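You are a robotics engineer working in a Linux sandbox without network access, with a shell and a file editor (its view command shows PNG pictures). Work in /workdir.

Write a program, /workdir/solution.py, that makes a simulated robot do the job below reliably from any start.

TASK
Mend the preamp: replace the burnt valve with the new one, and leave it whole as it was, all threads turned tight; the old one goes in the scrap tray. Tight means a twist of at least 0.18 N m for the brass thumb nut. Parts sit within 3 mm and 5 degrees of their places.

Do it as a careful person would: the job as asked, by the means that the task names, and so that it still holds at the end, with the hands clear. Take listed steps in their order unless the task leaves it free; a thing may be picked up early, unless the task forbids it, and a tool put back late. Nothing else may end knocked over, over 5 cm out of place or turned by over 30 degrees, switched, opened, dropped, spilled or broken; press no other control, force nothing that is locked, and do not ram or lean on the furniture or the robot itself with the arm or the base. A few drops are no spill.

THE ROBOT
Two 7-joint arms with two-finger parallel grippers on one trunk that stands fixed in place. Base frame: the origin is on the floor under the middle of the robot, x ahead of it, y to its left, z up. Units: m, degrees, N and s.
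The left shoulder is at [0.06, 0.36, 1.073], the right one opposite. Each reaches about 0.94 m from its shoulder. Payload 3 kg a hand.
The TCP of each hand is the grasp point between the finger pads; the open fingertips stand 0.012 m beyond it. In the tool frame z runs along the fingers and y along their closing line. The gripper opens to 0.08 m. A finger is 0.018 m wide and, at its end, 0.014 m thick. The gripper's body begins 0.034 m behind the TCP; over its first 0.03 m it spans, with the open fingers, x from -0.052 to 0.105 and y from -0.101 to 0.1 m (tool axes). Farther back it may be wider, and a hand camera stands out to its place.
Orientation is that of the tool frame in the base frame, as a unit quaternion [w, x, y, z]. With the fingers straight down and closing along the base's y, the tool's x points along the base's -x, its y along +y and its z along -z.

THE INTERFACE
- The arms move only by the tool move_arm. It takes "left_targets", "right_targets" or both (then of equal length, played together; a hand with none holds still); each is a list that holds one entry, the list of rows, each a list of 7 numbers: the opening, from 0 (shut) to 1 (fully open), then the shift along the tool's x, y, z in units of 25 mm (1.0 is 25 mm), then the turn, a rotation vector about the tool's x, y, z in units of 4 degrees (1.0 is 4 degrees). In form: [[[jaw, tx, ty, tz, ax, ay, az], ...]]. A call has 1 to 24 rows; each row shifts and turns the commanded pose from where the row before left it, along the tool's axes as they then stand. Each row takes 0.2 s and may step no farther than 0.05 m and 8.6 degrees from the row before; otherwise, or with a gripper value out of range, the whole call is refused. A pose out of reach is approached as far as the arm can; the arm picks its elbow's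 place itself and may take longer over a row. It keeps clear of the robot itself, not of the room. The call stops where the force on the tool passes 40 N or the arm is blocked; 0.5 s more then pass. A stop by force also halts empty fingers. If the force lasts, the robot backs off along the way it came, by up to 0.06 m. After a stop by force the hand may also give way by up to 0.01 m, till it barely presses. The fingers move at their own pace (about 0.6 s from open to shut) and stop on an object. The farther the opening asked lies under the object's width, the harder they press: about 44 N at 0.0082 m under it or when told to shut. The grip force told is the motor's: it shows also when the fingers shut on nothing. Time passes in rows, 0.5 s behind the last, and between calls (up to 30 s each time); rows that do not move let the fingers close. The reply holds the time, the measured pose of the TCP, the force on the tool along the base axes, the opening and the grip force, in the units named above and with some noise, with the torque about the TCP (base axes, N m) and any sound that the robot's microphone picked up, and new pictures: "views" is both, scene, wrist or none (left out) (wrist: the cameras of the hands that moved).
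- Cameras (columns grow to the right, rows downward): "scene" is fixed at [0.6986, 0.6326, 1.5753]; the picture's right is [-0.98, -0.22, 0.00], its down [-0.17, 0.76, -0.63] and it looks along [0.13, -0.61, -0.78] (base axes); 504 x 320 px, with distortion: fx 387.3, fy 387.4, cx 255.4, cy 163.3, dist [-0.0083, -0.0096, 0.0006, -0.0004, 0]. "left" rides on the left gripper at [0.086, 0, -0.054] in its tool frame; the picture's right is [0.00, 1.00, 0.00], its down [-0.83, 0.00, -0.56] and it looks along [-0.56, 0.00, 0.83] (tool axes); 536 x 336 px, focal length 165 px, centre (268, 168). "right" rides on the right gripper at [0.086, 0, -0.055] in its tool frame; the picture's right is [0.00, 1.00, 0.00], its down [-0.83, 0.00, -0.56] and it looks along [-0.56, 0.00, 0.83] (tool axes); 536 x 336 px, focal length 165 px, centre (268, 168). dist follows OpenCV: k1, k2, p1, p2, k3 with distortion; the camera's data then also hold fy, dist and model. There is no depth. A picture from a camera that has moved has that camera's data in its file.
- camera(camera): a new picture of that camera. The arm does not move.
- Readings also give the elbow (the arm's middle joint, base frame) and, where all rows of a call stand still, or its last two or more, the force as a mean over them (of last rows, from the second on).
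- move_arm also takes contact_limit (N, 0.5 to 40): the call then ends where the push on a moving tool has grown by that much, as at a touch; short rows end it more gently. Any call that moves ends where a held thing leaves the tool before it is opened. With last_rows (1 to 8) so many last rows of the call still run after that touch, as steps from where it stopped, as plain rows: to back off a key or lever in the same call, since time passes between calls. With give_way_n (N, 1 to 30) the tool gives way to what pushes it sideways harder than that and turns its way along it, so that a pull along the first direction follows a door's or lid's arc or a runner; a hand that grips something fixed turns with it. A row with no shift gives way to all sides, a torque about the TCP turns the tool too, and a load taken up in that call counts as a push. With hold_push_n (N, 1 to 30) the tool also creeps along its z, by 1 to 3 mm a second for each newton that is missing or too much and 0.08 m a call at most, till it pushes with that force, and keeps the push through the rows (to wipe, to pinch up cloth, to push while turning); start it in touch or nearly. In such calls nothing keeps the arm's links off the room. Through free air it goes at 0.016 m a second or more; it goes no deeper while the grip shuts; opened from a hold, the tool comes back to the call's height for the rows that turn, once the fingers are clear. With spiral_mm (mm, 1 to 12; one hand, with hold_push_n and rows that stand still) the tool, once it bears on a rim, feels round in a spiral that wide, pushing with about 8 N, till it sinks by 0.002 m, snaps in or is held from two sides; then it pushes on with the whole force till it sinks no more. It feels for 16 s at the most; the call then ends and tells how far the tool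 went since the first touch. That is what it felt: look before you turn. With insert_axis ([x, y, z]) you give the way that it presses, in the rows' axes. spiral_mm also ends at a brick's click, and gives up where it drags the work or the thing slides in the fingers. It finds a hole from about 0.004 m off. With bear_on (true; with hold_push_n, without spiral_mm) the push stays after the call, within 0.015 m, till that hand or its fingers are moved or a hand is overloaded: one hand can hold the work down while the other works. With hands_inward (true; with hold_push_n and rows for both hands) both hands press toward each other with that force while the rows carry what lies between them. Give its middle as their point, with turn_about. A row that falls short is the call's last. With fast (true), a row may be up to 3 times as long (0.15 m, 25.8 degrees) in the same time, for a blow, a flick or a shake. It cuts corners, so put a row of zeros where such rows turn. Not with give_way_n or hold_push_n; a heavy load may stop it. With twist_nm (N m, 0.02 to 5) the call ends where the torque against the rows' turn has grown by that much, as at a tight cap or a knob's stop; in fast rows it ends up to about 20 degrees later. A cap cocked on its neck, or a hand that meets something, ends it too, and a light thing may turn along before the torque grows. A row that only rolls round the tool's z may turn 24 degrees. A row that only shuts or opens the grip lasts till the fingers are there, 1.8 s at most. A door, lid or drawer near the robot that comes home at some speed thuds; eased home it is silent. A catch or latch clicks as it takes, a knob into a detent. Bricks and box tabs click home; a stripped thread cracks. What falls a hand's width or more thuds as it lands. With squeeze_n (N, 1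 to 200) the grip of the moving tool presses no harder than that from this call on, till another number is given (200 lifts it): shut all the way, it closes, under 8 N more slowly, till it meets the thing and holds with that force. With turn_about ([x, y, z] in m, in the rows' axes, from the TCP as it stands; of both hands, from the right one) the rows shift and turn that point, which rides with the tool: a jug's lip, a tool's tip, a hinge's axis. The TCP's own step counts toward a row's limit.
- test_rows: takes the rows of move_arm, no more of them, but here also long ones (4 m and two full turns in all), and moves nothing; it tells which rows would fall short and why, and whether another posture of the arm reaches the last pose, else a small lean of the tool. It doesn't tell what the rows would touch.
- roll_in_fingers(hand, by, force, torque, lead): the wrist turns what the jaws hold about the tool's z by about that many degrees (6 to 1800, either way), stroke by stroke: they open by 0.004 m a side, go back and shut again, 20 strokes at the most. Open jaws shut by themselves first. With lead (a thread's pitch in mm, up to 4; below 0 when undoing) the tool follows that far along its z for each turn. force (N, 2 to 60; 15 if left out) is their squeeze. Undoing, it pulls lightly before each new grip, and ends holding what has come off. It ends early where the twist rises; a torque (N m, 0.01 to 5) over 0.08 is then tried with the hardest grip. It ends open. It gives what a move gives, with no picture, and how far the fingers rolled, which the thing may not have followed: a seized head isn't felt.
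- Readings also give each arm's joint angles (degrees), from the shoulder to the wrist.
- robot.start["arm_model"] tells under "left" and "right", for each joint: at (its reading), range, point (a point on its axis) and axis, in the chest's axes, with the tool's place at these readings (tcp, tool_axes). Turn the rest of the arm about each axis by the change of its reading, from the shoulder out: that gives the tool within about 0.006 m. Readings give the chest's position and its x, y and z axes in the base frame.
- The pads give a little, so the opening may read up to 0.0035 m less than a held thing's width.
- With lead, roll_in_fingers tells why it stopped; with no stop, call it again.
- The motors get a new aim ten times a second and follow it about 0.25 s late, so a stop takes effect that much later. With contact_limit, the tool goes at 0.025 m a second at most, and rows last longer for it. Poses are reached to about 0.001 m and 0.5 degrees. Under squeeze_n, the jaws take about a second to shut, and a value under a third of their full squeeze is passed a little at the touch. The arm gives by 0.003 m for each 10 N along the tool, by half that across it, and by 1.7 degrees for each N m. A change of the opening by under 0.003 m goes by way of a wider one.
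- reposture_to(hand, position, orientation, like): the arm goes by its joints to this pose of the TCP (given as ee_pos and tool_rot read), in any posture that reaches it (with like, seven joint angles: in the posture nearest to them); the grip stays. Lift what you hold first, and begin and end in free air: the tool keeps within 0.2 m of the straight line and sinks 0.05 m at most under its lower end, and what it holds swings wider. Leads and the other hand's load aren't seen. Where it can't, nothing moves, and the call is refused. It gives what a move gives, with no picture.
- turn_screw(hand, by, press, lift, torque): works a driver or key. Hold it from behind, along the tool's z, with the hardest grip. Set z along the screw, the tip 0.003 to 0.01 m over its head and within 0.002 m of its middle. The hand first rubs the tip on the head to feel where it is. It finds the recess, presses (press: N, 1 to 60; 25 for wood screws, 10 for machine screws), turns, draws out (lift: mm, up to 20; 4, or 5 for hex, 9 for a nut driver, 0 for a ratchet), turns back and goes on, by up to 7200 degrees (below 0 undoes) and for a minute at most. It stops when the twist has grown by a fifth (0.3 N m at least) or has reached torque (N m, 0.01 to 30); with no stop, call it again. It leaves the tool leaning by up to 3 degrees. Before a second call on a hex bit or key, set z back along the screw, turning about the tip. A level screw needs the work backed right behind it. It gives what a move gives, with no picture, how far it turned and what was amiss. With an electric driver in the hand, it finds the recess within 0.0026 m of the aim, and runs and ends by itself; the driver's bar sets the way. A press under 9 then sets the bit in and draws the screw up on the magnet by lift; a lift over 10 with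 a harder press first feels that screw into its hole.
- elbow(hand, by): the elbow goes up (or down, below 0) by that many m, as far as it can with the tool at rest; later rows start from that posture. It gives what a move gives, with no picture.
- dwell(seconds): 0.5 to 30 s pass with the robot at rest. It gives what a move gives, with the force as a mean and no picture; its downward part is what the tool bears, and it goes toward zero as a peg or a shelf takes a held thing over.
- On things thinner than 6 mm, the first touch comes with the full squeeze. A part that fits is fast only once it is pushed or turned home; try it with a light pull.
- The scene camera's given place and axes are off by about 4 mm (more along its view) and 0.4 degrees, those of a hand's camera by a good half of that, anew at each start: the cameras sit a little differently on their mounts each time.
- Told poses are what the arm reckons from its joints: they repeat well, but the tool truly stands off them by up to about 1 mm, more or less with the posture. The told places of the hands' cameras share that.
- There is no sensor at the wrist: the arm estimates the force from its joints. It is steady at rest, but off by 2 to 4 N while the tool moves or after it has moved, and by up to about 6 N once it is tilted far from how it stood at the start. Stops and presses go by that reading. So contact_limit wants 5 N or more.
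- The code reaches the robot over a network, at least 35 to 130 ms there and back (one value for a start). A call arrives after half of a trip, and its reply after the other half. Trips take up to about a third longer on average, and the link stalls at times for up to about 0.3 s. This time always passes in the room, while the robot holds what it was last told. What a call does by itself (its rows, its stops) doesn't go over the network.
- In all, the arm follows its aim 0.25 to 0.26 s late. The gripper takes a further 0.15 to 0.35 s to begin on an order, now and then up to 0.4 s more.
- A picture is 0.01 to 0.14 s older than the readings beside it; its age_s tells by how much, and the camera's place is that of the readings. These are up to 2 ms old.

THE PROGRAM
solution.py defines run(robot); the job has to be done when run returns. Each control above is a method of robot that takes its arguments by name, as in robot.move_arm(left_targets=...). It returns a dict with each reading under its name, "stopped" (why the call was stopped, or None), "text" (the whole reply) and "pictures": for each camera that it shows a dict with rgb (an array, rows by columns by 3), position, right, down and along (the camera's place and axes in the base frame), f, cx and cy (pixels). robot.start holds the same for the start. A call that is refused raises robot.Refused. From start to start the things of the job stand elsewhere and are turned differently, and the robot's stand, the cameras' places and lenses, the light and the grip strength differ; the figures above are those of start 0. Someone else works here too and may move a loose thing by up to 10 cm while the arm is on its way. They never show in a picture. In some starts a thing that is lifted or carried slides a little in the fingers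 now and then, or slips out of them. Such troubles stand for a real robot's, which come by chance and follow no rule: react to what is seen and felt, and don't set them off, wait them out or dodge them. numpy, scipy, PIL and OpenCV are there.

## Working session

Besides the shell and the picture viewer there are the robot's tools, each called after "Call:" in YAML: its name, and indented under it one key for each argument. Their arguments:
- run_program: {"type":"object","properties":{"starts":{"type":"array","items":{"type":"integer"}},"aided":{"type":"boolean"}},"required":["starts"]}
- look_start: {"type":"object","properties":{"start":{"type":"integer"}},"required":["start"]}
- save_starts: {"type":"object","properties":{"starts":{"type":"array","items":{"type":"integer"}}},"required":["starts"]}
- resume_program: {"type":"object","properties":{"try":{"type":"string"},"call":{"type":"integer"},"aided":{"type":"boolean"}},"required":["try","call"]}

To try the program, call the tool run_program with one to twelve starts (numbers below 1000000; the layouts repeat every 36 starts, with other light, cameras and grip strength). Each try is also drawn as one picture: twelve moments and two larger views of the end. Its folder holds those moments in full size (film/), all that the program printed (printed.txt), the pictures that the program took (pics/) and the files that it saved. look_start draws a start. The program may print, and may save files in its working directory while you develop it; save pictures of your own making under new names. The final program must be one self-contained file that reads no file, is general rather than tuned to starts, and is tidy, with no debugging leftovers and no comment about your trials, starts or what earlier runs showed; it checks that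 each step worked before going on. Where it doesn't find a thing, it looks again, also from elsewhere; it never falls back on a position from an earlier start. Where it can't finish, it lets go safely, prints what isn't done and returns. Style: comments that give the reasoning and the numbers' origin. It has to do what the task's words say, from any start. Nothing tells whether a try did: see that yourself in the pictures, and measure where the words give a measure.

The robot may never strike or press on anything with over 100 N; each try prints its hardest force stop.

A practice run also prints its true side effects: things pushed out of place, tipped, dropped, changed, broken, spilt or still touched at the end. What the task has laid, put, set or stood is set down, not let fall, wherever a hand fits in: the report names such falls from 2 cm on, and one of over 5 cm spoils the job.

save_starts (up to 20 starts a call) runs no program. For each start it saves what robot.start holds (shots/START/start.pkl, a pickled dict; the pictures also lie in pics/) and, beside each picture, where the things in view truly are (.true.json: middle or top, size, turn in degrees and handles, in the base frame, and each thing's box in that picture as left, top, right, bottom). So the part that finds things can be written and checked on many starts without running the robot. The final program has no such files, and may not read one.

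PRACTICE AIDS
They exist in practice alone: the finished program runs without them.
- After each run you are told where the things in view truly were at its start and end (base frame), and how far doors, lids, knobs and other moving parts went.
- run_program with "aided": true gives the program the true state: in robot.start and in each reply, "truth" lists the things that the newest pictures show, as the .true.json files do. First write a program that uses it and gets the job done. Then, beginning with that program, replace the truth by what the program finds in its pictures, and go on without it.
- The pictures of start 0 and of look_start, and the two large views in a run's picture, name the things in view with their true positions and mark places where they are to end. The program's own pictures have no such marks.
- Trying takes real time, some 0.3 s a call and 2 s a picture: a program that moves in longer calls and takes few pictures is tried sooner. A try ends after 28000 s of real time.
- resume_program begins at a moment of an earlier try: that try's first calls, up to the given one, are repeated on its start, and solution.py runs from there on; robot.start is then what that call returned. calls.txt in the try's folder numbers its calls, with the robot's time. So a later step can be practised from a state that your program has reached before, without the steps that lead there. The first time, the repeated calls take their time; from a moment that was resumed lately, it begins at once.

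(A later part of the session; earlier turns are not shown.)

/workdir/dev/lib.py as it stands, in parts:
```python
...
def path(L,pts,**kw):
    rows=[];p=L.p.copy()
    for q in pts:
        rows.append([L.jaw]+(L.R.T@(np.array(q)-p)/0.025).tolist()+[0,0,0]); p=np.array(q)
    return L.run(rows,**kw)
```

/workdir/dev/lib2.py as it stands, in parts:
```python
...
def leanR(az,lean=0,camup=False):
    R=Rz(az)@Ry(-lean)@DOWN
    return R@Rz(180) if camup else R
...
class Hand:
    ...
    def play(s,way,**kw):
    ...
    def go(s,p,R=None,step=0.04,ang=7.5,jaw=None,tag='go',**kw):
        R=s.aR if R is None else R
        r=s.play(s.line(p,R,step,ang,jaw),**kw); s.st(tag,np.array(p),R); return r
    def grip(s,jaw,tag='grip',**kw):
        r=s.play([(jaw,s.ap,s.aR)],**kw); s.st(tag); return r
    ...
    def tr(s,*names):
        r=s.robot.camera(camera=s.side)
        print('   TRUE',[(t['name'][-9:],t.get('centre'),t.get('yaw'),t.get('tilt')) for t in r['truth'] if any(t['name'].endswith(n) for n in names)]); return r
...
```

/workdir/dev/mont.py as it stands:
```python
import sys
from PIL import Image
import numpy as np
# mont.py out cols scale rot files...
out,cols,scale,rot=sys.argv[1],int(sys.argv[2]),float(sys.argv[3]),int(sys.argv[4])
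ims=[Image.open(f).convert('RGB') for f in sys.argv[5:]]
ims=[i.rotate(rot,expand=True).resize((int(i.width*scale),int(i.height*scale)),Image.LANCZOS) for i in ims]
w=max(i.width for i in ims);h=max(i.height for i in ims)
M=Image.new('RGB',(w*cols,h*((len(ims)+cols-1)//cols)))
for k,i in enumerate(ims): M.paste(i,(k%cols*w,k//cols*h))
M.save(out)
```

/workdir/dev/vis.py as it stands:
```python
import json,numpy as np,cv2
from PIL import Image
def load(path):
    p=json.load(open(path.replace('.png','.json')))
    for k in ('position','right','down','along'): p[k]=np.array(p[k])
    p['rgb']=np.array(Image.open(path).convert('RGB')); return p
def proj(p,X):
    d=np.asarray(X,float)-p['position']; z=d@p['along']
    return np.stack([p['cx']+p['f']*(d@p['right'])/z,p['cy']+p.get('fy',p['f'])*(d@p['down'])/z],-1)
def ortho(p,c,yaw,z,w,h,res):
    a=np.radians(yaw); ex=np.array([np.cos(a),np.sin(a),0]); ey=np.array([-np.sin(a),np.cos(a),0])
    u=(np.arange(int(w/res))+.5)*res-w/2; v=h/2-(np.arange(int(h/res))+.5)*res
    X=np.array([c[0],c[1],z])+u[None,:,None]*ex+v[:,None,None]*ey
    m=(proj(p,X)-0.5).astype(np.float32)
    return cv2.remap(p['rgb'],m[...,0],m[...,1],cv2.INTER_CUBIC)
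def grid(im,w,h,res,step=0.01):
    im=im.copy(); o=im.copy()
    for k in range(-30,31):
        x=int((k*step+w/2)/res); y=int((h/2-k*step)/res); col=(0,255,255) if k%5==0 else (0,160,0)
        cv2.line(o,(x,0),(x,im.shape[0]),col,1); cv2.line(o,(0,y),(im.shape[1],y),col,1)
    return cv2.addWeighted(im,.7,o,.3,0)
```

Call:
run_program:
  starts: [1,2,3,4,5,6,7,8]
  aided: true

```text
start 1: the program ran to its end; ended at 26 s after 30 calls; force stops 0; side effects: none; picture: runs/018_start1/film.png
truly, at the start (base frame, m): preamp middle [0.78, 0.112, 0.777], turned -82.0 degrees; valve cage middle [0.744, 0.127, 0.811], turned -82.0 degrees; new valve middle [0.797, 0.348, 0.75], turned -102.0 degrees; valve shield can middle [0.744, 0.127, 0.807], turned -82.0 degrees; brass thumb nut middle [0.735, 0.193, 0.787], turned -82.0 degrees; brass thumb nut middle [0.753, 0.062, 0.787], turned -82.0 degrees; scrap tray top [0.795, -0.172, 0.724], turned -109.0 degrees; preamp gain knob middle [0.698, 0.108, 0.747], turned to 47.0 degrees (shut 0.0, open 300.0); preamp level knob middle [0.71, 0.019, 0.747], turned to 83.0 degrees (shut 0.0, open 300.0); preamp bass knob middle [0.704, 0.064, 0.747], turned to 65.0 degrees (shut 0.0, open 300.0); scrap tray middle [0.795, -0.172, 0.734], turned -109.0 degrees; spare valve tray middle [0.797, 0.348, 0.729], turned -102.0 degrees
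truly, at the end (base frame, m): preamp middle [0.78, 0.112, 0.777], turned -82.0 degrees; valve cage middle [0.744, 0.127, 0.811], turned -82.0 degrees; new valve middle [0.797, 0.349, 0.75], turned -102.0 degrees; valve shield can middle [0.744, 0.127, 0.807], turned -82.0 degrees; brass thumb nut middle [0.735, 0.193, 0.787], turned -82.0 degrees; brass thumb nut middle [0.753, 0.062, 0.787], turned -82.0 degrees; scrap tray top [0.795, -0.172, 0.724], turned -109.0 degrees; spare valve tray middle [0.797, 0.348, 0.729], turned -102.0 degrees; preamp gain knob middle [0.698, 0.108, 0.747], turned to 47.0 degrees (shut 0.0, open 300.0); preamp bass knob middle [0.704, 0.064, 0.747], turned to 65.0 degrees (shut 0.0, open 300.0); orange t-shirt middle [1.048, 0.572, 0.755], its own corners (two of the hem, then the upper outer ends) [[1.053, 0.653, 0.722], [1.071, 0.577, 0.721], [0.95, 0.556, 0.721], [1.121, 0.633, 0.723]], the middle of its top edge [0.995, 0.48, 0.722], 17% lying open; preamp level knob middle [0.71, 0.019, 0.747], turned to 83.0 degrees (shut 0.0, open 300.0); scrap tray middle [0.795, -0.172, 0.734], turned -109.0 degrees; blue patch plug middle [1.201, 0.399, 0.732], turned 0.0 degrees
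truly, parts that move: preamp gain knob turns from 0 (shut) to 300 (open) degrees: 47 at the start, 47 to 47 on the way, 47 at the end; preamp level knob turns from 0 (shut) to 300 (open) degrees: 83 at the start, 83 to 83 on the way, 83 at the end; preamp bass knob turns from 0 (shut) to 300 (open) degrees: 65 at the start, 65 to 65 on the way, 65 at the end
gripped 10.1 held [-0.  1.  6.] 0 -102.0 0.0206
lift 11.3 held [-0.  0.  5.] 0 -102.0 0.0206
lift2 12.7 held [0. 1. 5.] 0 -102.0 0.0206
carry 14.2 held [0. 1. 5.] 0 -102.0 0.0206
carry 15.8 held [1. 1. 6.] 0 -102.0 0.0206
carry 17.2 held [1. 1. 6.] 0 -102.0 0.0206
carry 18.8 held [-0.  0.  6.] 0 -102.0 0.0206
back 25.8 MOVED new valve [0.797 0.349 0.894] [0.797 0.349 0.75 ] 0 -102.0 None

start 2: the program ran to its end; ended at 24 s after 30 calls; force stops 0; side effects: none; picture: runs/018_start2/film.png
truly, at the start (base frame, m): preamp middle [0.811, 0.093, 0.777], turned -83.0 degrees; valve cage middle [0.775, 0.108, 0.811], turned -83.0 degrees; new valve middle [0.818, 0.355, 0.75], turned -108.0 degrees; valve shield can middle [0.775, 0.108, 0.807], turned -83.0 degrees; brass thumb nut middle [0.767, 0.174, 0.787], turned -83.0 degrees; brass thumb nut middle [0.783, 0.043, 0.787], turned -83.0 degrees; scrap tray top [0.79, -0.161, 0.724], turned -89.0 degrees; scrap tray middle [0.79, -0.161, 0.734], turned -89.0 degrees; preamp level knob middle [0.74, 0.001, 0.747], turned to 83.0 degrees (shut 0.0, open 300.0)
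truly, at the end (base frame, m): preamp middle [0.811, 0.093, 0.777], turned -83.0 degrees; valve cage middle [0.775, 0.108, 0.811], turned -83.0 degrees; new valve middle [0.819, 0.355, 0.75], turned -107.0 degrees; valve shield can middle [0.775, 0.108, 0.807], turned -83.0 degrees; brass thumb nut middle [0.767, 0.174, 0.787], turned -83.0 degrees; brass thumb nut middle [0.783, 0.043, 0.787], turned -83.0 degrees; scrap tray top [0.79, -0.161, 0.724], turned -89.0 degrees; spare valve tray middle [0.818, 0.355, 0.729], turned -108.0 degrees; preamp gain knob middle [0.729, 0.09, 0.747], turned to 47.0 degrees (shut 0.0, open 300.0); orange t-shirt middle [1.048, 0.572, 0.755], its own corners (two of the hem, then the upper outer ends) [[1.053, 0.652, 0.722], [1.071, 0.576, 0.721], [0.95, 0.555, 0.721], [1.121, 0.632, 0.723]], the middle of its top edge [0.996, 0.48, 0.722], 17% lying open; preamp bass knob middle [0.734, 0.045, 0.747], turned to 65.0 degrees (shut 0.0, open 300.0); preamp level knob middle [0.74, 0.001, 0.747], turned to 83.0 degrees (shut 0.0, open 300.0); scrap tray middle [0.79, -0.161, 0.734], turned -89.0 degrees; blue patch plug middle [1.201, 0.399, 0.732], turned 0.0 degrees; preamp leaflet middle [1.151, 0.09, 0.853], turned -87.0 degrees
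truly, parts that move: preamp level knob turns from 0 (shut) to 300 (open) degrees: 83 at the start, 83 to 83 on the way, 83 at the end; preamp gain knob turns from 0 (shut) to 300 (open) degrees: 47 at the start, 47 to 47 on the way, 47 at the end; preamp bass knob turns from 0 (shut) to 300 (open) degrees: 65 at the start, 65 to 65 on the way, 65 at the end
gripped 9.0 held [-0. -1.  5.] 0 -107.0 0.0206
lift 10.2 held [-0. -1.  5.] 0 -107.0 0.0206
lift2 11.4 held [-1. -1.  5.] 0 -107.0 0.0206
carry 13.0 held [-1. -0.  5.] 0 -107.0 0.0206
carry 14.4 held [-1. -0.  6.] 0 -107.0 0.0206
carry 15.6 held [-1. -1.  5.] 0 -107.0 0.0206
carry 17.2 held [-0. -2.  6.] 0 -107.0 0.0206
back 23.9 MOVED new valve [0.818 0.354 0.894] [0.819 0.355 0.75 ] 0 -107.0 None

start 3: the program ran to its end; ended at 29 s after 30 calls; force stops 0; side effects: none; picture: runs/018_start3/film.png
truly, at the start (base frame, m): preamp middle [0.791, 0.095, 0.777], turned -111.0 degrees; valve cage middle [0.767, 0.126, 0.811], turned -111.0 degrees; new valve middle [0.805, 0.347, 0.75], turned -104.0 degrees; valve shield can middle [0.767, 0.126, 0.807], turned -111.0 degrees; brass thumb nut middle [0.79, 0.188, 0.787], turned -111.0 degrees; brass thumb nut middle [0.743, 0.065, 0.787], turned -111.0 degrees; scrap tray top [0.822, -0.145, 0.724], turned -91.0 degrees; scrap tray middle [0.822, -0.145, 0.734], turned -91.0 degrees; preamp level knob middle [0.685, 0.048, 0.747], turned to 83.0 degrees (shut 0.0, open 300.0)
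truly, at the end (base frame, m): preamp middle [0.791, 0.095, 0.777], turned -111.0 degrees; valve cage middle [0.767, 0.126, 0.811], turned -111.0 degrees; new valve middle [0.805, 0.347, 0.75], turned -103.0 degrees; valve shield can middle [0.767, 0.126, 0.807], turned -111.0 degrees; brass thumb nut middle [0.79, 0.188, 0.787], turned -111.0 degrees; brass thumb nut middle [0.743, 0.065, 0.787], turned -111.0 degrees; scrap tray top [0.822, -0.145, 0.724], turned -91.0 degrees; spare valve tray middle [0.805, 0.347, 0.729], turned -104.0 degrees; preamp gain knob middle [0.717, 0.132, 0.747], turned to 47.0 degrees (shut 0.0, open 300.0); preamp bass knob middle [0.701, 0.09, 0.747], turned to 65.0 degrees (shut 0.0, open 300.0); preamp level knob middle [0.685, 0.048, 0.747], turned to 83.0 degrees (shut 0.0, open 300.0); orange t-shirt middle [1.048, 0.572, 0.755], its own corners (two of the hem, then the upper outer ends) [[1.053, 0.652, 0.722], [1.071, 0.576, 0.721], [0.95, 0.555, 0.721], [1.121, 0.632, 0.723]], the middle of its top edge [0.996, 0.48, 0.722], 17% lying open; scrap tray middle [0.822, -0.145, 0.734], turned -91.0 degrees; preamp leaflet middle [1.16, 0.107, 0.853], turned -82.0 degrees; blue patch plug middle [1.201, 0.399, 0.732], turned 0.0 degrees
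truly, parts that move: preamp level knob turns from 0 (shut) to 300 (open) degrees: 83 at the start, 83 to 83 on the way, 83 at the end; preamp gain knob turns from 0 (shut) to 300 (open) degrees: 47 at the start, 47 to 47 on the way, 47 at the end; preamp bass knob turns from 0 (shut) to 300 (open) degrees: 65 at the start, 65 to 65 on the way, 65 at the end
gripped 12.1 held [-0. -1.  7.] 1 -103.0 0.0208
lift 13.3 held [-0. -1.  7.] 1 -103.0 0.0208
lift2 14.7 held [-0. -0.  6.] 1 -103.0 0.0205
carry 16.5 held [-0.  1.  7.] 1 -103.0 0.0205
carry 18.7 held [ 0. -0.  7.] 1 -103.0 0.0205
carry 20.1 held [-1.  0.  7.] 1 -103.0 0.0205
carry 21.9 held [ 1. -1.  7.] 1 -103.0 0.0205
back 28.6 MOVED new valve [0.805 0.346 0.893] [0.805 0.347 0.75 ] 0 -103.0 None

start 4: the program ran to its end; ended at 25 s after 30 calls; force stops 0; side effects: none; picture: runs/018_start4/film.png
truly, at the start (base frame, m): preamp middle [0.805, 0.093, 0.777], turned -97.0 degrees; valve cage middle [0.773, 0.117, 0.811], turned -97.0 degrees; new valve middle [0.804, 0.364, 0.75], turned -124.0 degrees; valve shield can middle [0.773, 0.117, 0.807], turned -97.0 degrees; brass thumb nut middle [0.781, 0.182, 0.787], turned -97.0 degrees; brass thumb nut middle [0.766, 0.051, 0.787], turned -97.0 degrees; scrap tray top [0.801, -0.165, 0.724], turned -78.0 degrees; preamp level knob middle [0.713, 0.021, 0.747], turned to 83.0 degrees (shut 0.0, open 300.0); spare valve tray middle [0.804, 0.364, 0.729], turned -124.0 degrees; scrap tray middle [0.801, -0.165, 0.734], turned -78.0 degrees; preamp bass knob middle [0.719, 0.065, 0.747], turned to 65.0 degrees (shut 0.0, open 300.0); preamp gain knob middle [0.724, 0.11, 0.747], turned to 47.0 degrees (shut 0.0, open 300.0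)
truly, at the end (base frame, m): preamp middle [0.805, 0.093, 0.777], turned -97.0 degrees; valve cage middle [0.773, 0.117, 0.811], turned -97.0 degrees; new valve middle [0.803, 0.363, 0.75], turned -124.0 degrees; valve shield can middle [0.773, 0.117, 0.807], turned -97.0 degrees; brass thumb nut middle [0.781, 0.182, 0.787], turned -97.0 degrees; brass thumb nut middle [0.766, 0.051, 0.787], turned -97.0 degrees; scrap tray top [0.801, -0.165, 0.724], turned -78.0 degrees; spare valve tray middle [0.804, 0.364, 0.729], turned -124.0 degrees; preamp gain knob middle [0.724, 0.11, 0.747], turned to 47.0 degrees (shut 0.0, open 300.0); preamp bass knob middle [0.719, 0.065, 0.747], turned to 65.0 degrees (shut 0.0, open 300.0); orange t-shirt middle [1.048, 0.572, 0.755], its own corners (two of the hem, then the upper outer ends) [[1.053, 0.652, 0.722], [1.071, 0.576, 0.721], [0.95, 0.555, 0.721], [1.121, 0.632, 0.723]], the middle of its top edge [0.996, 0.48, 0.722], 17% lying open; preamp level knob middle [0.713, 0.021, 0.747], turned to 83.0 degrees (shut 0.0, open 300.0); scrap tray middle [0.801, -0.165, 0.734], turned -78.0 degrees; blue patch plug middle [1.201, 0.399, 0.732], turned 0.0 degrees; preamp leaflet middle [1.148, 0.09, 0.853], turned -102.0 degrees
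truly, parts that move: preamp level knob turns from 0 (shut) to 300 (open) degrees: 83 at the start, 83 to 83 on the way, 83 at the end; preamp bass knob turns from 0 (shut) to 300 (open) degrees: 65 at the start, 65 to 65 on the way, 65 at the end; preamp gain knob turns from 0 (shut) to 300 (open) degrees: 47 at the start, 47 to 47 on the way, 47 at the end
gripped 9.6 held [-0. -1.  6.] 0 -124.0 0.0205
lift 10.6 held [ 1. -1.  6.] 0 -124.0 0.0205
lift2 11.8 held [ 1. -1.  6.] 0 -124.0 0.0205
carry 13.2 held [-0. -0.  5.] 0 -124.0 0.0205
carry 14.6 held [ 0. -1.  6.] 0 -124.0 0.0205
carry 15.8 held [ 0. -1.  5.] 0 -124.0 0.0205
carry 17.9 held [ 1. -1.  6.] 0 -124.0 0.0205
back 25.1 MOVED new valve [0.803 0.363 0.894] [0.803 0.363 0.75 ] 0 -124.0 None

start 5: the program ran to its end; ended at 23 s after 30 calls; force stops 0; side effects: none; picture: runs/018_start5/film.png
truly, at the start (base frame, m): preamp middle [0.804, 0.108, 0.777], turned -84.0 degrees; valve cage middle [0.769, 0.124, 0.811], turned -84.0 degrees; new valve middle [0.796, 0.33, 0.75], turned -67.0 degrees; valve shield can middle [0.769, 0.124, 0.807], turned -84.0 degrees; brass thumb nut middle [0.762, 0.19, 0.787], turned -84.0 degrees; brass thumb nut middle [0.775, 0.058, 0.787], turned -84.0 degrees; scrap tray top [0.793, -0.151, 0.724], turned -104.0 degrees; preamp level knob middle [0.731, 0.017, 0.747], turned to 83.0 degrees (shut 0.0, open 300.0); preamp bass knob middle [0.726, 0.062, 0.747], turned to 65.0 degrees (shut 0.0, open 300.0); scrap tray middle [0.793, -0.151, 0.734], turned -104.0 degrees; preamp gain knob middle [0.722, 0.107, 0.747], turned to 47.0 degrees (shut 0.0, open 300.0)
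truly, at the end (base frame, m): preamp middle [0.804, 0.108, 0.777], turned -84.0 degrees; valve cage middle [0.769, 0.124, 0.811], turned -84.0 degrees; new valve middle [0.796, 0.331, 0.75], turned -67.0 degrees; valve shield can middle [0.769, 0.124, 0.807], turned -84.0 degrees; brass thumb nut middle [0.762, 0.19, 0.787], turned -84.0 degrees; brass thumb nut middle [0.775, 0.058, 0.787], turned -84.0 degrees; scrap tray top [0.793, -0.151, 0.724], turned -104.0 degrees; spare valve tray middle [0.796, 0.33, 0.729], turned -67.0 degrees; preamp gain knob middle [0.722, 0.107, 0.747], turned to 47.0 degrees (shut 0.0, open 300.0); preamp bass knob middle [0.726, 0.062, 0.747], turned to 65.0 degrees (shut 0.0, open 300.0); preamp level knob middle [0.731, 0.017, 0.747], turned to 83.0 degrees (shut 0.0, open 300.0); orange t-shirt middle [1.048, 0.572, 0.755], its own corners (two of the hem, then the upper outer ends) [[1.053, 0.652, 0.722], [1.071, 0.576, 0.721], [0.95, 0.555, 0.721], [1.121, 0.632, 0.723]], the middle of its top edge [0.996, 0.48, 0.722], 17% lying open; scrap tray middle [0.793, -0.151, 0.734], turned -104.0 degrees; preamp leaflet middle [1.165, 0.114, 0.853], turned -89.0 degrees; blue patch plug middle [1.201, 0.399, 0.732], turned 0.0 degrees
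truly, parts that move: preamp level knob turns from 0 (shut) to 300 (open) degrees: 83 at the start, 83 to 83 on the way, 83 at the end; preamp bass knob turns from 0 (shut) to 300 (open) degrees: 65 at the start, 65 to 65 on the way, 65 at the end; preamp gain knob turns from 0 (shut) to 300 (open) degrees: 47 at the start, 47 to 47 on the way, 47 at the end
gripped 8.5 held [0. 1. 6.] 0 -67.0 0.0209
lift 9.5 held [0. 0. 6.] 0 -67.0 0.0209
lift2 10.7 held [1. 0. 6.] 0 -67.0 0.0209
carry 12.3 held [1. 0. 5.] 0 -67.0 0.0209
carry 13.7 held [-0.  0.  6.] 0 -67.0 0.0209
carry 14.9 held [ 1. -0.  6.] 0 -67.0 0.0209
carry 16.5 held [0. 0. 6.] 0 -67.0 0.0209
back 22.9 MOVED new valve [0.796 0.331 0.894] [0.796 0.331 0.75 ] 0 -67.0 None

start 6: the program ran to its end; ended at 27 s after 30 calls; force stops 0; side effects: none; picture: runs/018_start6/film.png
truly, at the start (base frame, m): preamp middle [0.807, 0.086, 0.777], turned -77.0 degrees; valve cage middle [0.77, 0.098, 0.811], turned -77.0 degrees; new valve middle [0.822, 0.365, 0.75], turned -59.0 degrees; valve shield can middle [0.77, 0.098, 0.807], turned -77.0 degrees; brass thumb nut middle [0.755, 0.162, 0.787], turned -77.0 degrees; brass thumb nut middle [0.784, 0.033, 0.787], turned -77.0 degrees; scrap tray top [0.824, -0.15, 0.724], turned -68.0 degrees; preamp level knob middle [0.745, -0.013, 0.747], turned to 83.0 degrees (shut 0.0, open 300.0); scrap tray middle [0.824, -0.15, 0.734], turned -68.0 degrees; preamp bass knob middle [0.735, 0.031, 0.747], turned to 65.0 degrees (shut 0.0, open 300.0); preamp gain knob middle [0.725, 0.075, 0.747], turned to 47.0 degrees (shut 0.0, open 300.0)
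truly, at the end (base frame, m): preamp middle [0.807, 0.086, 0.777], turned -77.0 degrees; valve cage middle [0.77, 0.098, 0.811], turned -77.0 degrees; new valve middle [0.823, 0.364, 0.75], turned -59.0 degrees; valve shield can middle [0.77, 0.098, 0.807], turned -77.0 degrees; brass thumb nut middle [0.755, 0.162, 0.787], turned -77.0 degrees; brass thumb nut middle [0.784, 0.033, 0.787], turned -77.0 degrees; scrap tray top [0.824, -0.15, 0.724], turned -68.0 degrees; spare valve tray middle [0.822, 0.365, 0.729], turned -59.0 degrees; orange t-shirt middle [1.048, 0.572, 0.755], its own corners (two of the hem, then the upper outer ends) [[1.053, 0.652, 0.722], [1.071, 0.576, 0.721], [0.95, 0.555, 0.721], [1.121, 0.632, 0.723]], the middle of its top edge [0.996, 0.48, 0.722], 17% lying open; preamp gain knob middle [0.725, 0.075, 0.747], turned to 47.0 degrees (shut 0.0, open 300.0); preamp bass knob middle [0.735, 0.031, 0.747], turned to 65.0 degrees (shut 0.0, open 300.0); preamp level knob middle [0.745, -0.013, 0.747], turned to 83.0 degrees (shut 0.0, open 300.0); blue patch plug middle [1.201, 0.399, 0.732], turned 0.0 degrees; scrap tray middle [0.824, -0.15, 0.734], turned -68.0 degrees
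truly, parts that move: preamp level knob turns from 0 (shut) to 300 (open) degrees: 83 at the start, 83 to 83 on the way, 83 at the end; preamp bass knob turns from 0 (shut) to 300 (open) degrees: 65 at the start, 65 to 65 on the way, 65 at the end; preamp gain knob turns from 0 (shut) to 300 (open) degrees: 47 at the start, 47 to 47 on the way, 47 at the end
gripped 10.1 held [-1. -0.  6.] 0 -59.0 0.0208
lift 11.1 held [-1. -0.  6.] 0 -59.0 0.0208
lift2 12.4 held [-1. -1.  6.] 0 -59.0 0.0208
carry 14.8 held [-1.  0.  6.] 0 -59.0 0.0208
carry 16.9 held [-1. -0.  6.] 0 -59.0 0.0208
carry 18.2 held [-1. -0.  6.] 0 -59.0 0.0208
carry 20.0 held [-1.  0.  6.] 0 -59.0 0.0208
back 26.6 MOVED new valve [0.822 0.365 0.894] [0.823 0.364 0.75 ] 0 -59.0 None

start 7: the program ran to its end; ended at 23 s after 30 calls; force stops 0; side effects: none; picture: runs/018_start7/film.png
truly, at the start (base frame, m): preamp middle [0.796, 0.095, 0.777], turned -76.0 degrees; valve cage middle [0.758, 0.106, 0.811], turned -76.0 degrees; new valve middle [0.805, 0.331, 0.75], turned -114.0 degrees; valve shield can middle [0.758, 0.106, 0.807], turned -76.0 degrees; brass thumb nut middle [0.741, 0.17, 0.787], turned -76.0 degrees; brass thumb nut middle [0.774, 0.042, 0.787], turned -76.0 degrees; scrap tray top [0.824, -0.187, 0.724], turned -107.0 degrees; scrap tray middle [0.824, -0.187, 0.734], turned -107.0 degrees; preamp level knob middle [0.737, -0.005, 0.747], turned to 83.0 degrees (shut 0.0, open 300.0); preamp gain knob middle [0.714, 0.082, 0.747], turned to 47.0 degrees (shut 0.0, open 300.0); preamp bass knob middle [0.725, 0.038, 0.747], turned to 65.0 degrees (shut 0.0, open 300.0); spare valve tray middle [0.805, 0.331, 0.729], turned -114.0 degrees
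truly, at the end (base frame, m): preamp middle [0.796, 0.095, 0.777], turned -76.0 degrees; valve cage middle [0.758, 0.106, 0.811], turned -76.0 degrees; new valve middle [0.805, 0.331, 0.75], turned -114.0 degrees; valve shield can middle [0.758, 0.106, 0.807], turned -76.0 degrees; brass thumb nut middle [0.741, 0.17, 0.787], turned -76.0 degrees; brass thumb nut middle [0.774, 0.042, 0.787], turned -76.0 degrees; scrap tray top [0.824, -0.187, 0.724], turned -107.0 degrees; spare valve tray middle [0.805, 0.331, 0.729], turned -114.0 degrees; preamp gain knob middle [0.714, 0.082, 0.747], turned to 47.0 degrees (shut 0.0, open 300.0); preamp bass knob middle [0.725, 0.038, 0.747], turned to 65.0 degrees (shut 0.0, open 300.0); orange t-shirt middle [1.048, 0.572, 0.755], its own corners (two of the hem, then the upper outer ends) [[1.053, 0.652, 0.722], [1.071, 0.576, 0.721], [0.95, 0.555, 0.721], [1.121, 0.632, 0.723]], the middle of its top edge [0.996, 0.48, 0.722], 17% lying open; preamp level knob middle [0.737, -0.005, 0.747], turned to 83.0 degrees (shut 0.0, open 300.0); scrap tray middle [0.824, -0.187, 0.734], turned -107.0 degrees; blue patch plug middle [1.201, 0.399, 0.732], turned 0.0 degrees
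truly, parts that move: preamp level knob turns from 0 (shut) to 300 (open) degrees: 83 at the start, 83 to 83 on the way, 83 at the end; preamp gain knob turns from 0 (shut) to 300 (open) degrees: 47 at the start, 47 to 47 on the way, 47 at the end; preamp bass knob turns from 0 (shut) to 300 (open) degrees: 65 at the start, 65 to 65 on the way, 65 at the end
gripped 8.6 held [ 0. -0.  6.] 0 -114.0 0.0208
lift 9.6 held [ 0. -0.  6.] 0 -114.0 0.0208
lift2 10.8 held [-0. -0.  5.] 0 -114.0 0.0208
carry 12.5 held [-0.  0.  5.] 0 -114.0 0.0208
carry 13.8 held [-0. -1.  5.] 0 -114.0 0.0208
carry 15.1 held [-0. -0.  5.] 0 -114.0 0.0208
carry 16.7 held [-0. -1.  6.] 0 -114.0 0.0208
back 23.1 MOVED new valve [0.805 0.33  0.895] [0.805 0.331 0.75 ] 0 -114.0 None

start 8: the program ran to its end; ended at 26 s after 30 calls; force stops 0; side effects: none; picture: runs/018_start8/film.png
truly, at the start (base frame, m): preamp middle [0.791, 0.104, 0.777], turned -104.0 degrees; valve cage middle [0.763, 0.131, 0.811], turned -104.0 degrees; new valve middle [0.819, 0.359, 0.75], turned -97.0 degrees; valve shield can middle [0.763, 0.131, 0.807], turned -104.0 degrees; brass thumb nut middle [0.779, 0.195, 0.787], turned -104.0 degrees; brass thumb nut middle [0.747, 0.067, 0.787], turned -104.0 degrees; scrap tray top [0.816, -0.13, 0.724], turned -106.0 degrees; preamp level knob middle [0.691, 0.043, 0.747], turned to 83.0 degrees (shut 0.0, open 300.0); preamp bass knob middle [0.702, 0.087, 0.747], turned to 65.0 degrees (shut 0.0, open 300.0)
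truly, at the end (base frame, m): preamp middle [0.791, 0.104, 0.777], turned -104.0 degrees; valve cage middle [0.763, 0.131, 0.811], turned -104.0 degrees; new valve middle [0.819, 0.359, 0.75], turned -97.0 degrees; valve shield can middle [0.763, 0.131, 0.807], turned -104.0 degrees; brass thumb nut middle [0.779, 0.195, 0.787], turned -104.0 degrees; brass thumb nut middle [0.747, 0.067, 0.787], turned -104.0 degrees; scrap tray top [0.816, -0.13, 0.724], turned -106.0 degrees; spare valve tray middle [0.819, 0.359, 0.729], turned -97.0 degrees; preamp gain knob middle [0.713, 0.131, 0.747], turned to 47.0 degrees (shut 0.0, open 300.0); preamp bass knob middle [0.702, 0.087, 0.747], turned to 65.0 degrees (shut 0.0, open 300.0); orange t-shirt middle [1.048, 0.572, 0.755], its own corners (two of the hem, then the upper outer ends) [[1.053, 0.653, 0.722], [1.071, 0.577, 0.721], [0.95, 0.556, 0.721], [1.121, 0.633, 0.723]], the middle of its top edge [0.995, 0.48, 0.722], 17% lying open; preamp level knob middle [0.691, 0.043, 0.747], turned to 83.0 degrees (shut 0.0, open 300.0); blue patch plug middle [1.201, 0.399, 0.732], turned 0.0 degrees
truly, parts that move: preamp level knob turns from 0 (shut) to 300 (open) degrees: 83 at the start, 83 to 83 on the way, 83 at the end; preamp bass knob turns from 0 (shut) to 300 (open) degrees: 65 at the start, 65 to 65 on the way, 65 at the end; preamp gain knob turns from 0 (shut) to 300 (open) degrees: 47 at the start, 47 to 47 on the way, 47 at the end
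gripped 10.0 held [-1.  0.  6.] 0 -97.0 0.0205
lift 11.1 held [-0. -0.  6.] 0 -97.0 0.0205
lift2 12.4 held [-1. -0.  5.] 0 -97.0 0.0205
carry 14.2 held [-1.  0.  6.] 0 -97.0 0.0205
carry 15.6 held [-0.  0.  6.] 0 -97.0 0.0205
carry 16.9 held [0. 0. 5.] 0 -97.0 0.0205
carry 18.8 held [ 1. -0.  6.] 0 -97.0 0.0205
back 25.5 MOVED new valve [0.818 0.359 0.894] [0.819 0.359 0.75 ] 0 -97.0 None
```

```bash
cd /workdir; cat > dev/e17.py <<'EOF'
def sp(H,c,z0,o,name,push=5,mm=5):
    p=c+np.array([o[0],o[1],0])/1000
    H.go(p+z0*UP,tag=''); H.go(p+(z0-0.02)*UP,step=0.002,contact_limit=5,tag=''); z=H.p[2]; t=H.r['t']
    r=H.play([(0,H.ap,H.aR)]*2,hold_push_n=push,spiral_mm=mm)
    print(o,'touch',z,'->',H.p,'dt',round(r['t']-t,1),r['stopped'],r.get('heard'),r.get('the left tool went since the first touch')); H.tr(name,'preamp')
    H.go([H.p[0],H.p[1],z0],step=0.003,tag='')
def run(robot):
    H=Hand(robot,'left'); H.st=lambda *a,**k:0
    n=np.array([0.815,0.333,0]); H.go(n+0.754*UP); H.grip(0,squeeze_n=200); H.go(n+0.87*UP)
    c=np.array([0.7785,0.132,0]); R0=leanR(-7)
    H.go(c+0.87*UP,R0)
    for o in ((0,3),(3,0),(0,0)): sp(H,c,0.825,o,'new valve',12)
    H.go(c+0.80*UP,step=0.002,contact_limit=14); print(H.p,H.r.get('heard')); H.grip(0.04); H.go(c+0.9*UP); H.tr('new valve','preamp')
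    s=np.array([0.72,0.47,0]); H.go(s+0.9*UP,leanR(0),jaw=0.06); H.go(s+0.749*UP); H.grip(0); H.go(s+0.89*UP); H.go(c+0.89*UP,R0); H.go(c+0.865*UP);  H.go(c+0.825*UP,step=0.004,contact_limit=5); 
    for o in ((0,2.5),(2.5,0),(0,0)): sp(H,c,0.825,o,'can',6)
    H.go(c+0.80*UP,step=0.002,contact_limit=8); print(H.p,H.r.get('heard')); H.grip(0.06); H.go(c+0.92*UP); H.tr('can','new valve','preamp')
    s=np.array([0.663,0.129,0]); H.go(s+0.92*UP,leanR(1),jaw=0.08); H.go(s+0.764*UP); H.grip(0); H.go(s+0.91*UP); H.go(c+0.91*UP,R0); H.go(c+0.84*UP,step=0.01)
    for o in ((0,3),(3,0),(-2,-2)): sp(H,c,0.84,o,'cage',6)
    H.go(c+0.84*UP,leanR(-8.5)); sp(H,c,0.84,(1,1),'cage',6)
EOF
cat dev/lib2.py dev/e17.py > solution.py
```

```text
(no output)
```

Call:
resume_program:
  try: "011_start0"
  call: 216
  aided: true

```text
start 0: the program ran to its end; ended at 611 s after 76 calls; force stops 0; side effects: valve cage is still touched; picture: runs/019_start0/film.png
truly, at the start (base frame, m): preamp middle [0.81, 0.107, 0.777], turned -98.0 degrees; valve cage middle [0.78, 0.131, 0.811], turned -98.0 degrees; new valve middle [0.815, 0.333, 0.75], turned -100.0 degrees; valve shield can middle [0.78, 0.131, 0.807], turned -98.0 degrees; brass thumb nut middle [0.789, 0.197, 0.787], turned -98.0 degrees; brass thumb nut middle [0.77, 0.066, 0.787], turned -98.0 degrees; scrap tray top [0.801, -0.172, 0.724], turned -99.0 degrees; spare valve tray middle [0.815, 0.333, 0.729], turned -100.0 degrees; preamp gain knob middle [0.73, 0.126, 0.747], turned to 47.0 degrees (shut 0.0, open 300.0)
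truly, at the end (base frame, m): preamp middle [0.808, 0.108, 0.777], turned -97.0 degrees; valve cage middle [0.776, 0.133, 0.833], turned -97.0 degrees; valve shield can middle [0.777, 0.132, 0.807], turned -95.0 degrees; brass thumb nut middle [0.662, 0.27, 0.728], turned -95.0 degrees; brass thumb nut middle [0.659, 0.399, 0.728], turned -67.0 degrees; burnt valve middle [0.659, -0.02, 0.745], turned -90.0 degrees; scrap tray top [0.801, -0.172, 0.724], turned -99.0 degrees; preamp gain knob middle [0.727, 0.126, 0.747], turned to 47.0 degrees (shut 0.0, open 300.0); preamp bass knob middle [0.721, 0.081, 0.747], turned to 65.0 degrees (shut 0.0, open 300.0); preamp level knob middle [0.716, 0.037, 0.747], turned to 83.0 degrees (shut 0.0, open 300.0); spare valve tray middle [0.815, 0.333, 0.729], turned -100.0 degrees; scrap tray middle [0.801, -0.172, 0.734], turned -99.0 degrees; preamp leaflet middle [1.153, 0.093, 0.853], turned -95.0 degrees
truly, parts that move: preamp gain knob turns from 0 (shut) to 300 (open) degrees: 47 at the start, 47 to 47 on the way, 47 at the end; preamp bass knob turns from 0 (shut) to 300 (open) degrees: 65 at the start, 65 to 65 on the way, 65 at the end; preamp level knob turns from 0 (shut) to 300 (open) degrees: 83 at the start, 83 to 83 on the way, 83 at the end
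 1)]
[0.7774 0.1328 0.8094] None
   TRUE [('preamp', [0.809, 0.108, 0.777], -97.0, 0), ('new valve', [0.778, 0.132, 0.806], -98.0, 1)]
(0, 2.5) touch 0.8177 -> [0.7793 0.1323 0.8069] dt 5.4 stopped in row 2 (left hand): it sank and bears again, or is held from two sides; the commanded pose is now the measured one snap [-0.0005, -0.002, -0.0108]
   TRUE [('preamp', [0.809, 0.108, 0.777], -97.0, 0), ('hield can', [0.777, 0.132, 0.807], -96.0, 0)]
(2.5, 0) touch 0.8178 -> [0.7795 0.1323 0.8066] dt 4.0 stopped in row 2 (left hand): it sank and bears again, or is held from two sides; the commanded pose is now the measured one snap [-0.0015, 0.0002, -0.0108]
   TRUE [('preamp', [0.809, 0.108, 0.777], -97.0, 0), ('hield can', [0.777, 0.132, 0.807], -96.0, 0)]
(0, 0) touch 0.8067 -> [0.7781 0.1326 0.8069] dt 11.0 stopped in row 2 (left hand): it sank and bears again, or is held from two sides; the commanded pose is now the measured one None [-0.001, 0.0004, 0.0001]
   TRUE [('preamp', [0.808, 0.108, 0.777], -97.0, 0), ('hield can', [0.776, 0.132, 0.807], -96.0, 0)]
[0.7782 0.1326 0.807 ] snap
   TRUE [('preamp', [0.808, 0.108, 0.777], -97.0, 0), ('new valve', [0.777, 0.133, 0.806], -97.0, 1), ('hield can', [0.776, 0.132, 0.807], -96.0, 0)]
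(0, 3) touch 0.832 -> [0.7772 0.1335 0.8188] dt 6.0 stopped in row 2 (left hand): it sank and bears again, or is held from two sides; the commanded pose is now the measured one None [-0.0021, -0.0012, -0.0129]
   TRUE [('preamp', [0.808, 0.108, 0.777], -97.0, 0), ('alve cage', [0.777, 0.133, 0.811], -97.0, 0)]
(3, 0) touch 0.8318 -> [0.7762 0.1333 0.8186] dt 10.5 stopped in row 2 (left hand): it sank and bears again, or is held from two sides; the commanded pose is now the measured one pop [-0.0056, 0.0016, -0.013]
   TRUE [('preamp', [0.808, 0.108, 0.777], -97.0, 0), ('alve cage', [0.777, 0.133, 0.811], -97.0, 0)]
(-2, -2) touch 0.8316 -> [0.7764 0.132  0.8185] dt 4.9 stopped in row 2 (left hand): it sank and bears again, or is held from two sides; the commanded pose is now the measured one None [-0.001, 0.0025, -0.0131]
   TRUE [('preamp', [0.808, 0.108, 0.777], -97.0, 0), ('alve cage', [0.777, 0.131, 0.811], -97.0, 0)]
(1, 1) touch 0.8316 -> [0.7764 0.1337 0.8184] dt 14.0 stopped in row 2 (left hand): it sank and bears again, or is held from two sides; the commanded pose is now the measured one None [-0.0038, 0.0009, -0.013]
   TRUE [('preamp', [0.808, 0.108, 0.777], -97.0, 0), ('alve cage', [0.777, 0.133, 0.811], -97.0, 0)]
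```

```bash
cd /workdir; head -8 runs/019_start0/printed.txt; grep -c . runs/019_start0/calls.txt
```

```text
(0, 3) touch 0.8141 -> [0.7766 0.1324 0.8062] dt 3.9 stopped in row 2 (left hand): it sank and bears again, or is held from two sides; the commanded pose is now the measured one snap [-0.0002, -0.0002, -0.0054]
   TRUE [('preamp', [0.809, 0.108, 0.777], -97.0, 0), ('new valve', [0.777, 0.132, 0.803], -97.0, 1)]
(3, 0) touch 0.8171 -> [0.7771 0.1327 0.806 ] dt 6.3 stopped in row 2 (left hand): it sank and bears again, or is held from two sides; the commanded pose is now the measured one snap [-0.0054, 0.0009, -0.011]
   TRUE [('preamp', [0.809, 0.108, 0.777], -97.0, 0), ('new valve', [0.778, 0.132, 0.803], -98.0, 1)]
(0, 0) touch 0.815 -> [0.7769 0.1328 0.8061] dt 3.0 stopped in row 2 (left hand): it sank and bears again, or is held from two sides; the commanded pose is now the measured one snap [-0.0006, 0.0002, -0.0067]
   TRUE [('preamp', [0.809, 0.108, 0.777], -97.0, 0), ('new valve', [0.778, 0.132, 0.803], -98.0, 1)]
[0.7774 0.1328 0.8094] None
   TRUE [('preamp', [0.809, 0.108, 0.777], -97.0, 0), ('new valve', [0.778, 0.132, 0.806], -98.0, 1)]
292
```

```bash
cd /workdir; fs=""; for s in 1 2 3 4 5 6 7 8; do fs="$fs $(ls runs/018_start$s/pics/*left.png | grep -v 000_ | head -1)"; done; echo $fs; python3 dev/mont.py m0.png 3 1.0 180 $fs; cat runs/018_start1/pics/002_left.json
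```

```text
runs/018_start1/pics/002_left.png runs/018_start2/pics/002_left.png runs/018_start3/pics/002_left.png runs/018_start4/pics/002_left.png runs/018_start5/pics/002_left.png runs/018_start6/pics/002_left.png runs/018_start7/pics/002_left.png runs/018_start8/pics/002_left.png
{"position": [0.6137, 0.2503, 1.0548], "right": [0.0027, 1.0, -0.001], "down": [0.8303, -0.0017, 0.5574], "along": [0.5574, -0.0024, -0.8303], "f": 165.1, "cx": 268.0, "cy": 168.0, "age_s": 0.049}
```

View /workdir/m0.png

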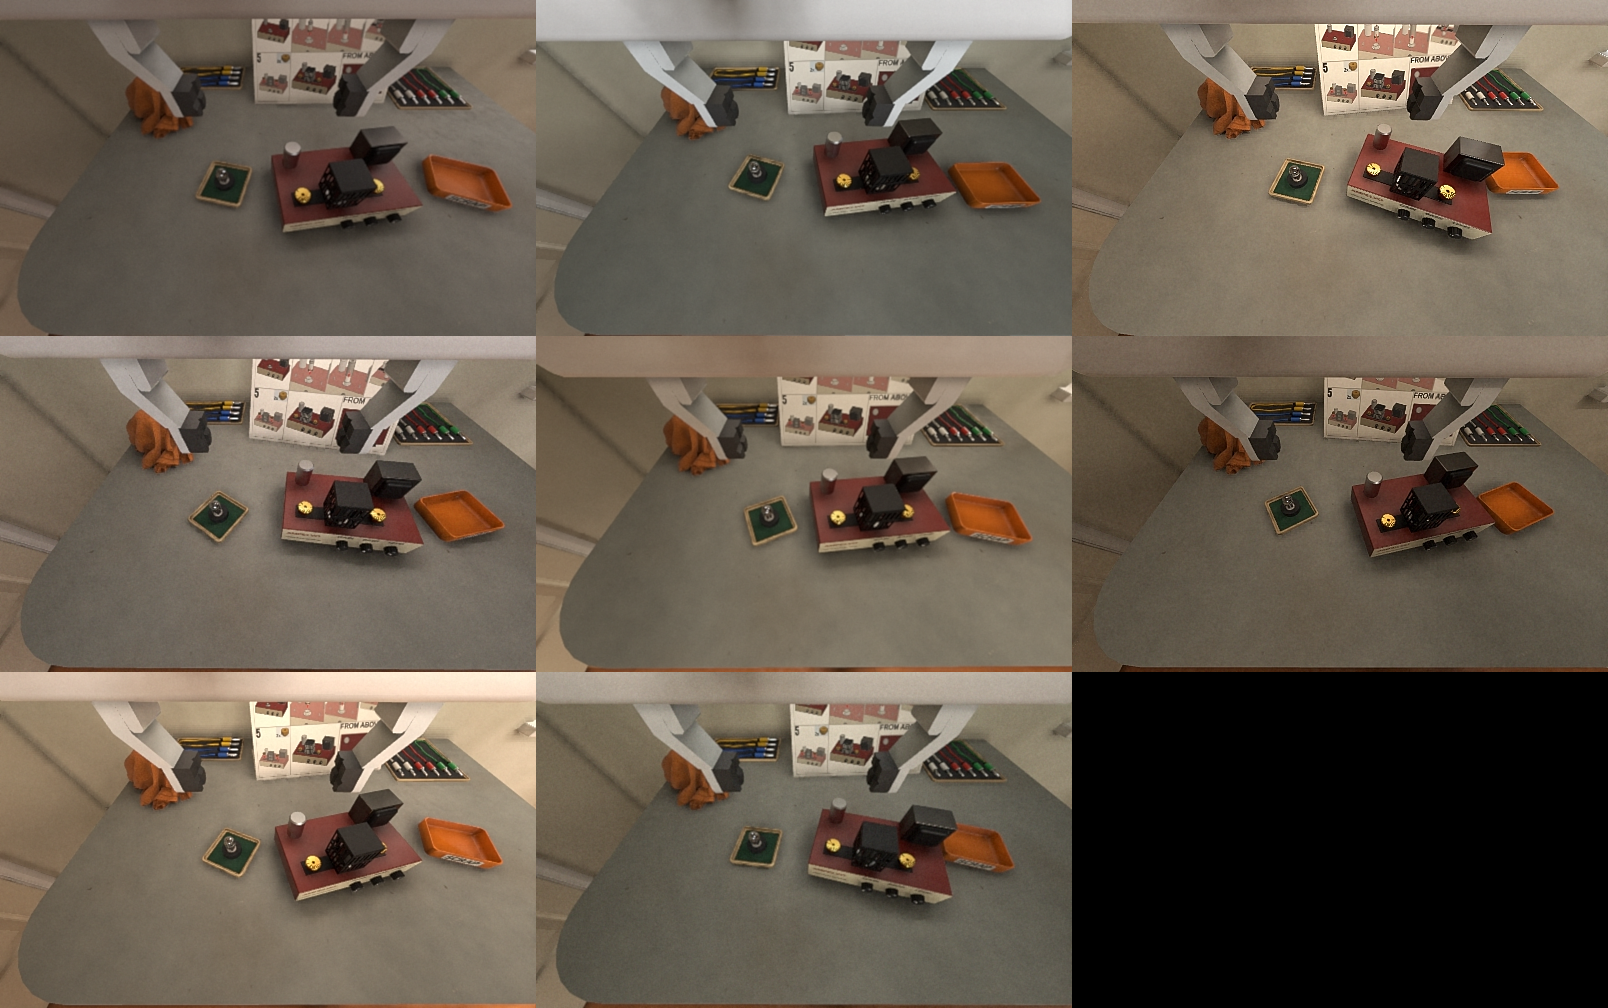

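```bash
cd /workdir; cat > /tmp/a.py <<'EOF'
import sys; sys.path.insert(0,'dev')
from vis import *
ims=[]
for s in (3,6):
    p=load(f'runs/018_start{s}/pics/002_left.png')
    im=ortho(p,(0.8,0.2),-90,0.72,1.4,0.7,0.001); ims.append(grid(im,1.4,0.7,0.001,0.05))
Image.fromarray(np.vstack(ims)).save('m0.png')
import glob
for s in range(1,9):
    out=[]
    for f in sorted(glob.glob(f'runs/018_start{s}/pics/*left.png'))[1:12:2]:
        p=load(f); im=ortho(p,(0.8,0.2),-90,0.72,0.8,0.4,0.004).reshape(-1,3); im=im[im.sum(1)>0]; out.append(np.median(im,0))
    d=p['position']; print(s,[o.astype(int).tolist() for o in out],p['f'])
EOF
python3 /tmp/a.py
```

```text
1 [[92, 83, 73], [87, 77, 68], [80, 73, 64], [83, 74, 66], [84, 75, 67], [85, 76, 68]] 165.1
2 [[95, 91, 81], [93, 90, 80], [86, 83, 74], [95, 90, 81], [93, 90, 81], [85, 82, 73]] 165.1
3 [[137, 122, 102], [138, 119, 99], [116, 103, 86], [135, 109, 90], [138, 122, 102], [134, 118, 98]] 165.1
4 [[116, 104, 92], [108, 95, 84], [106, 96, 85], [100, 81, 71], [104, 93, 82], [108, 96, 85]] 165.1
5 [[114, 102, 86], [108, 94, 79], [105, 96, 81], [105, 89, 74], [113, 99, 83], [102, 89, 75]] 165.1
6 [[95, 84, 70], [97, 87, 72], [96, 86, 72], [94, 83, 68], [98, 87, 72], [97, 86, 71]] 165.1
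7 [[127, 111, 94], [121, 105, 88], [100, 87, 72], [111, 94, 78], [117, 101, 84], [127, 110, 92]] 165.1
8 [[98, 92, 80], [94, 87, 75], [96, 90, 77], [89, 80, 67], [107, 101, 86], [104, 98, 84]] 165.1
```

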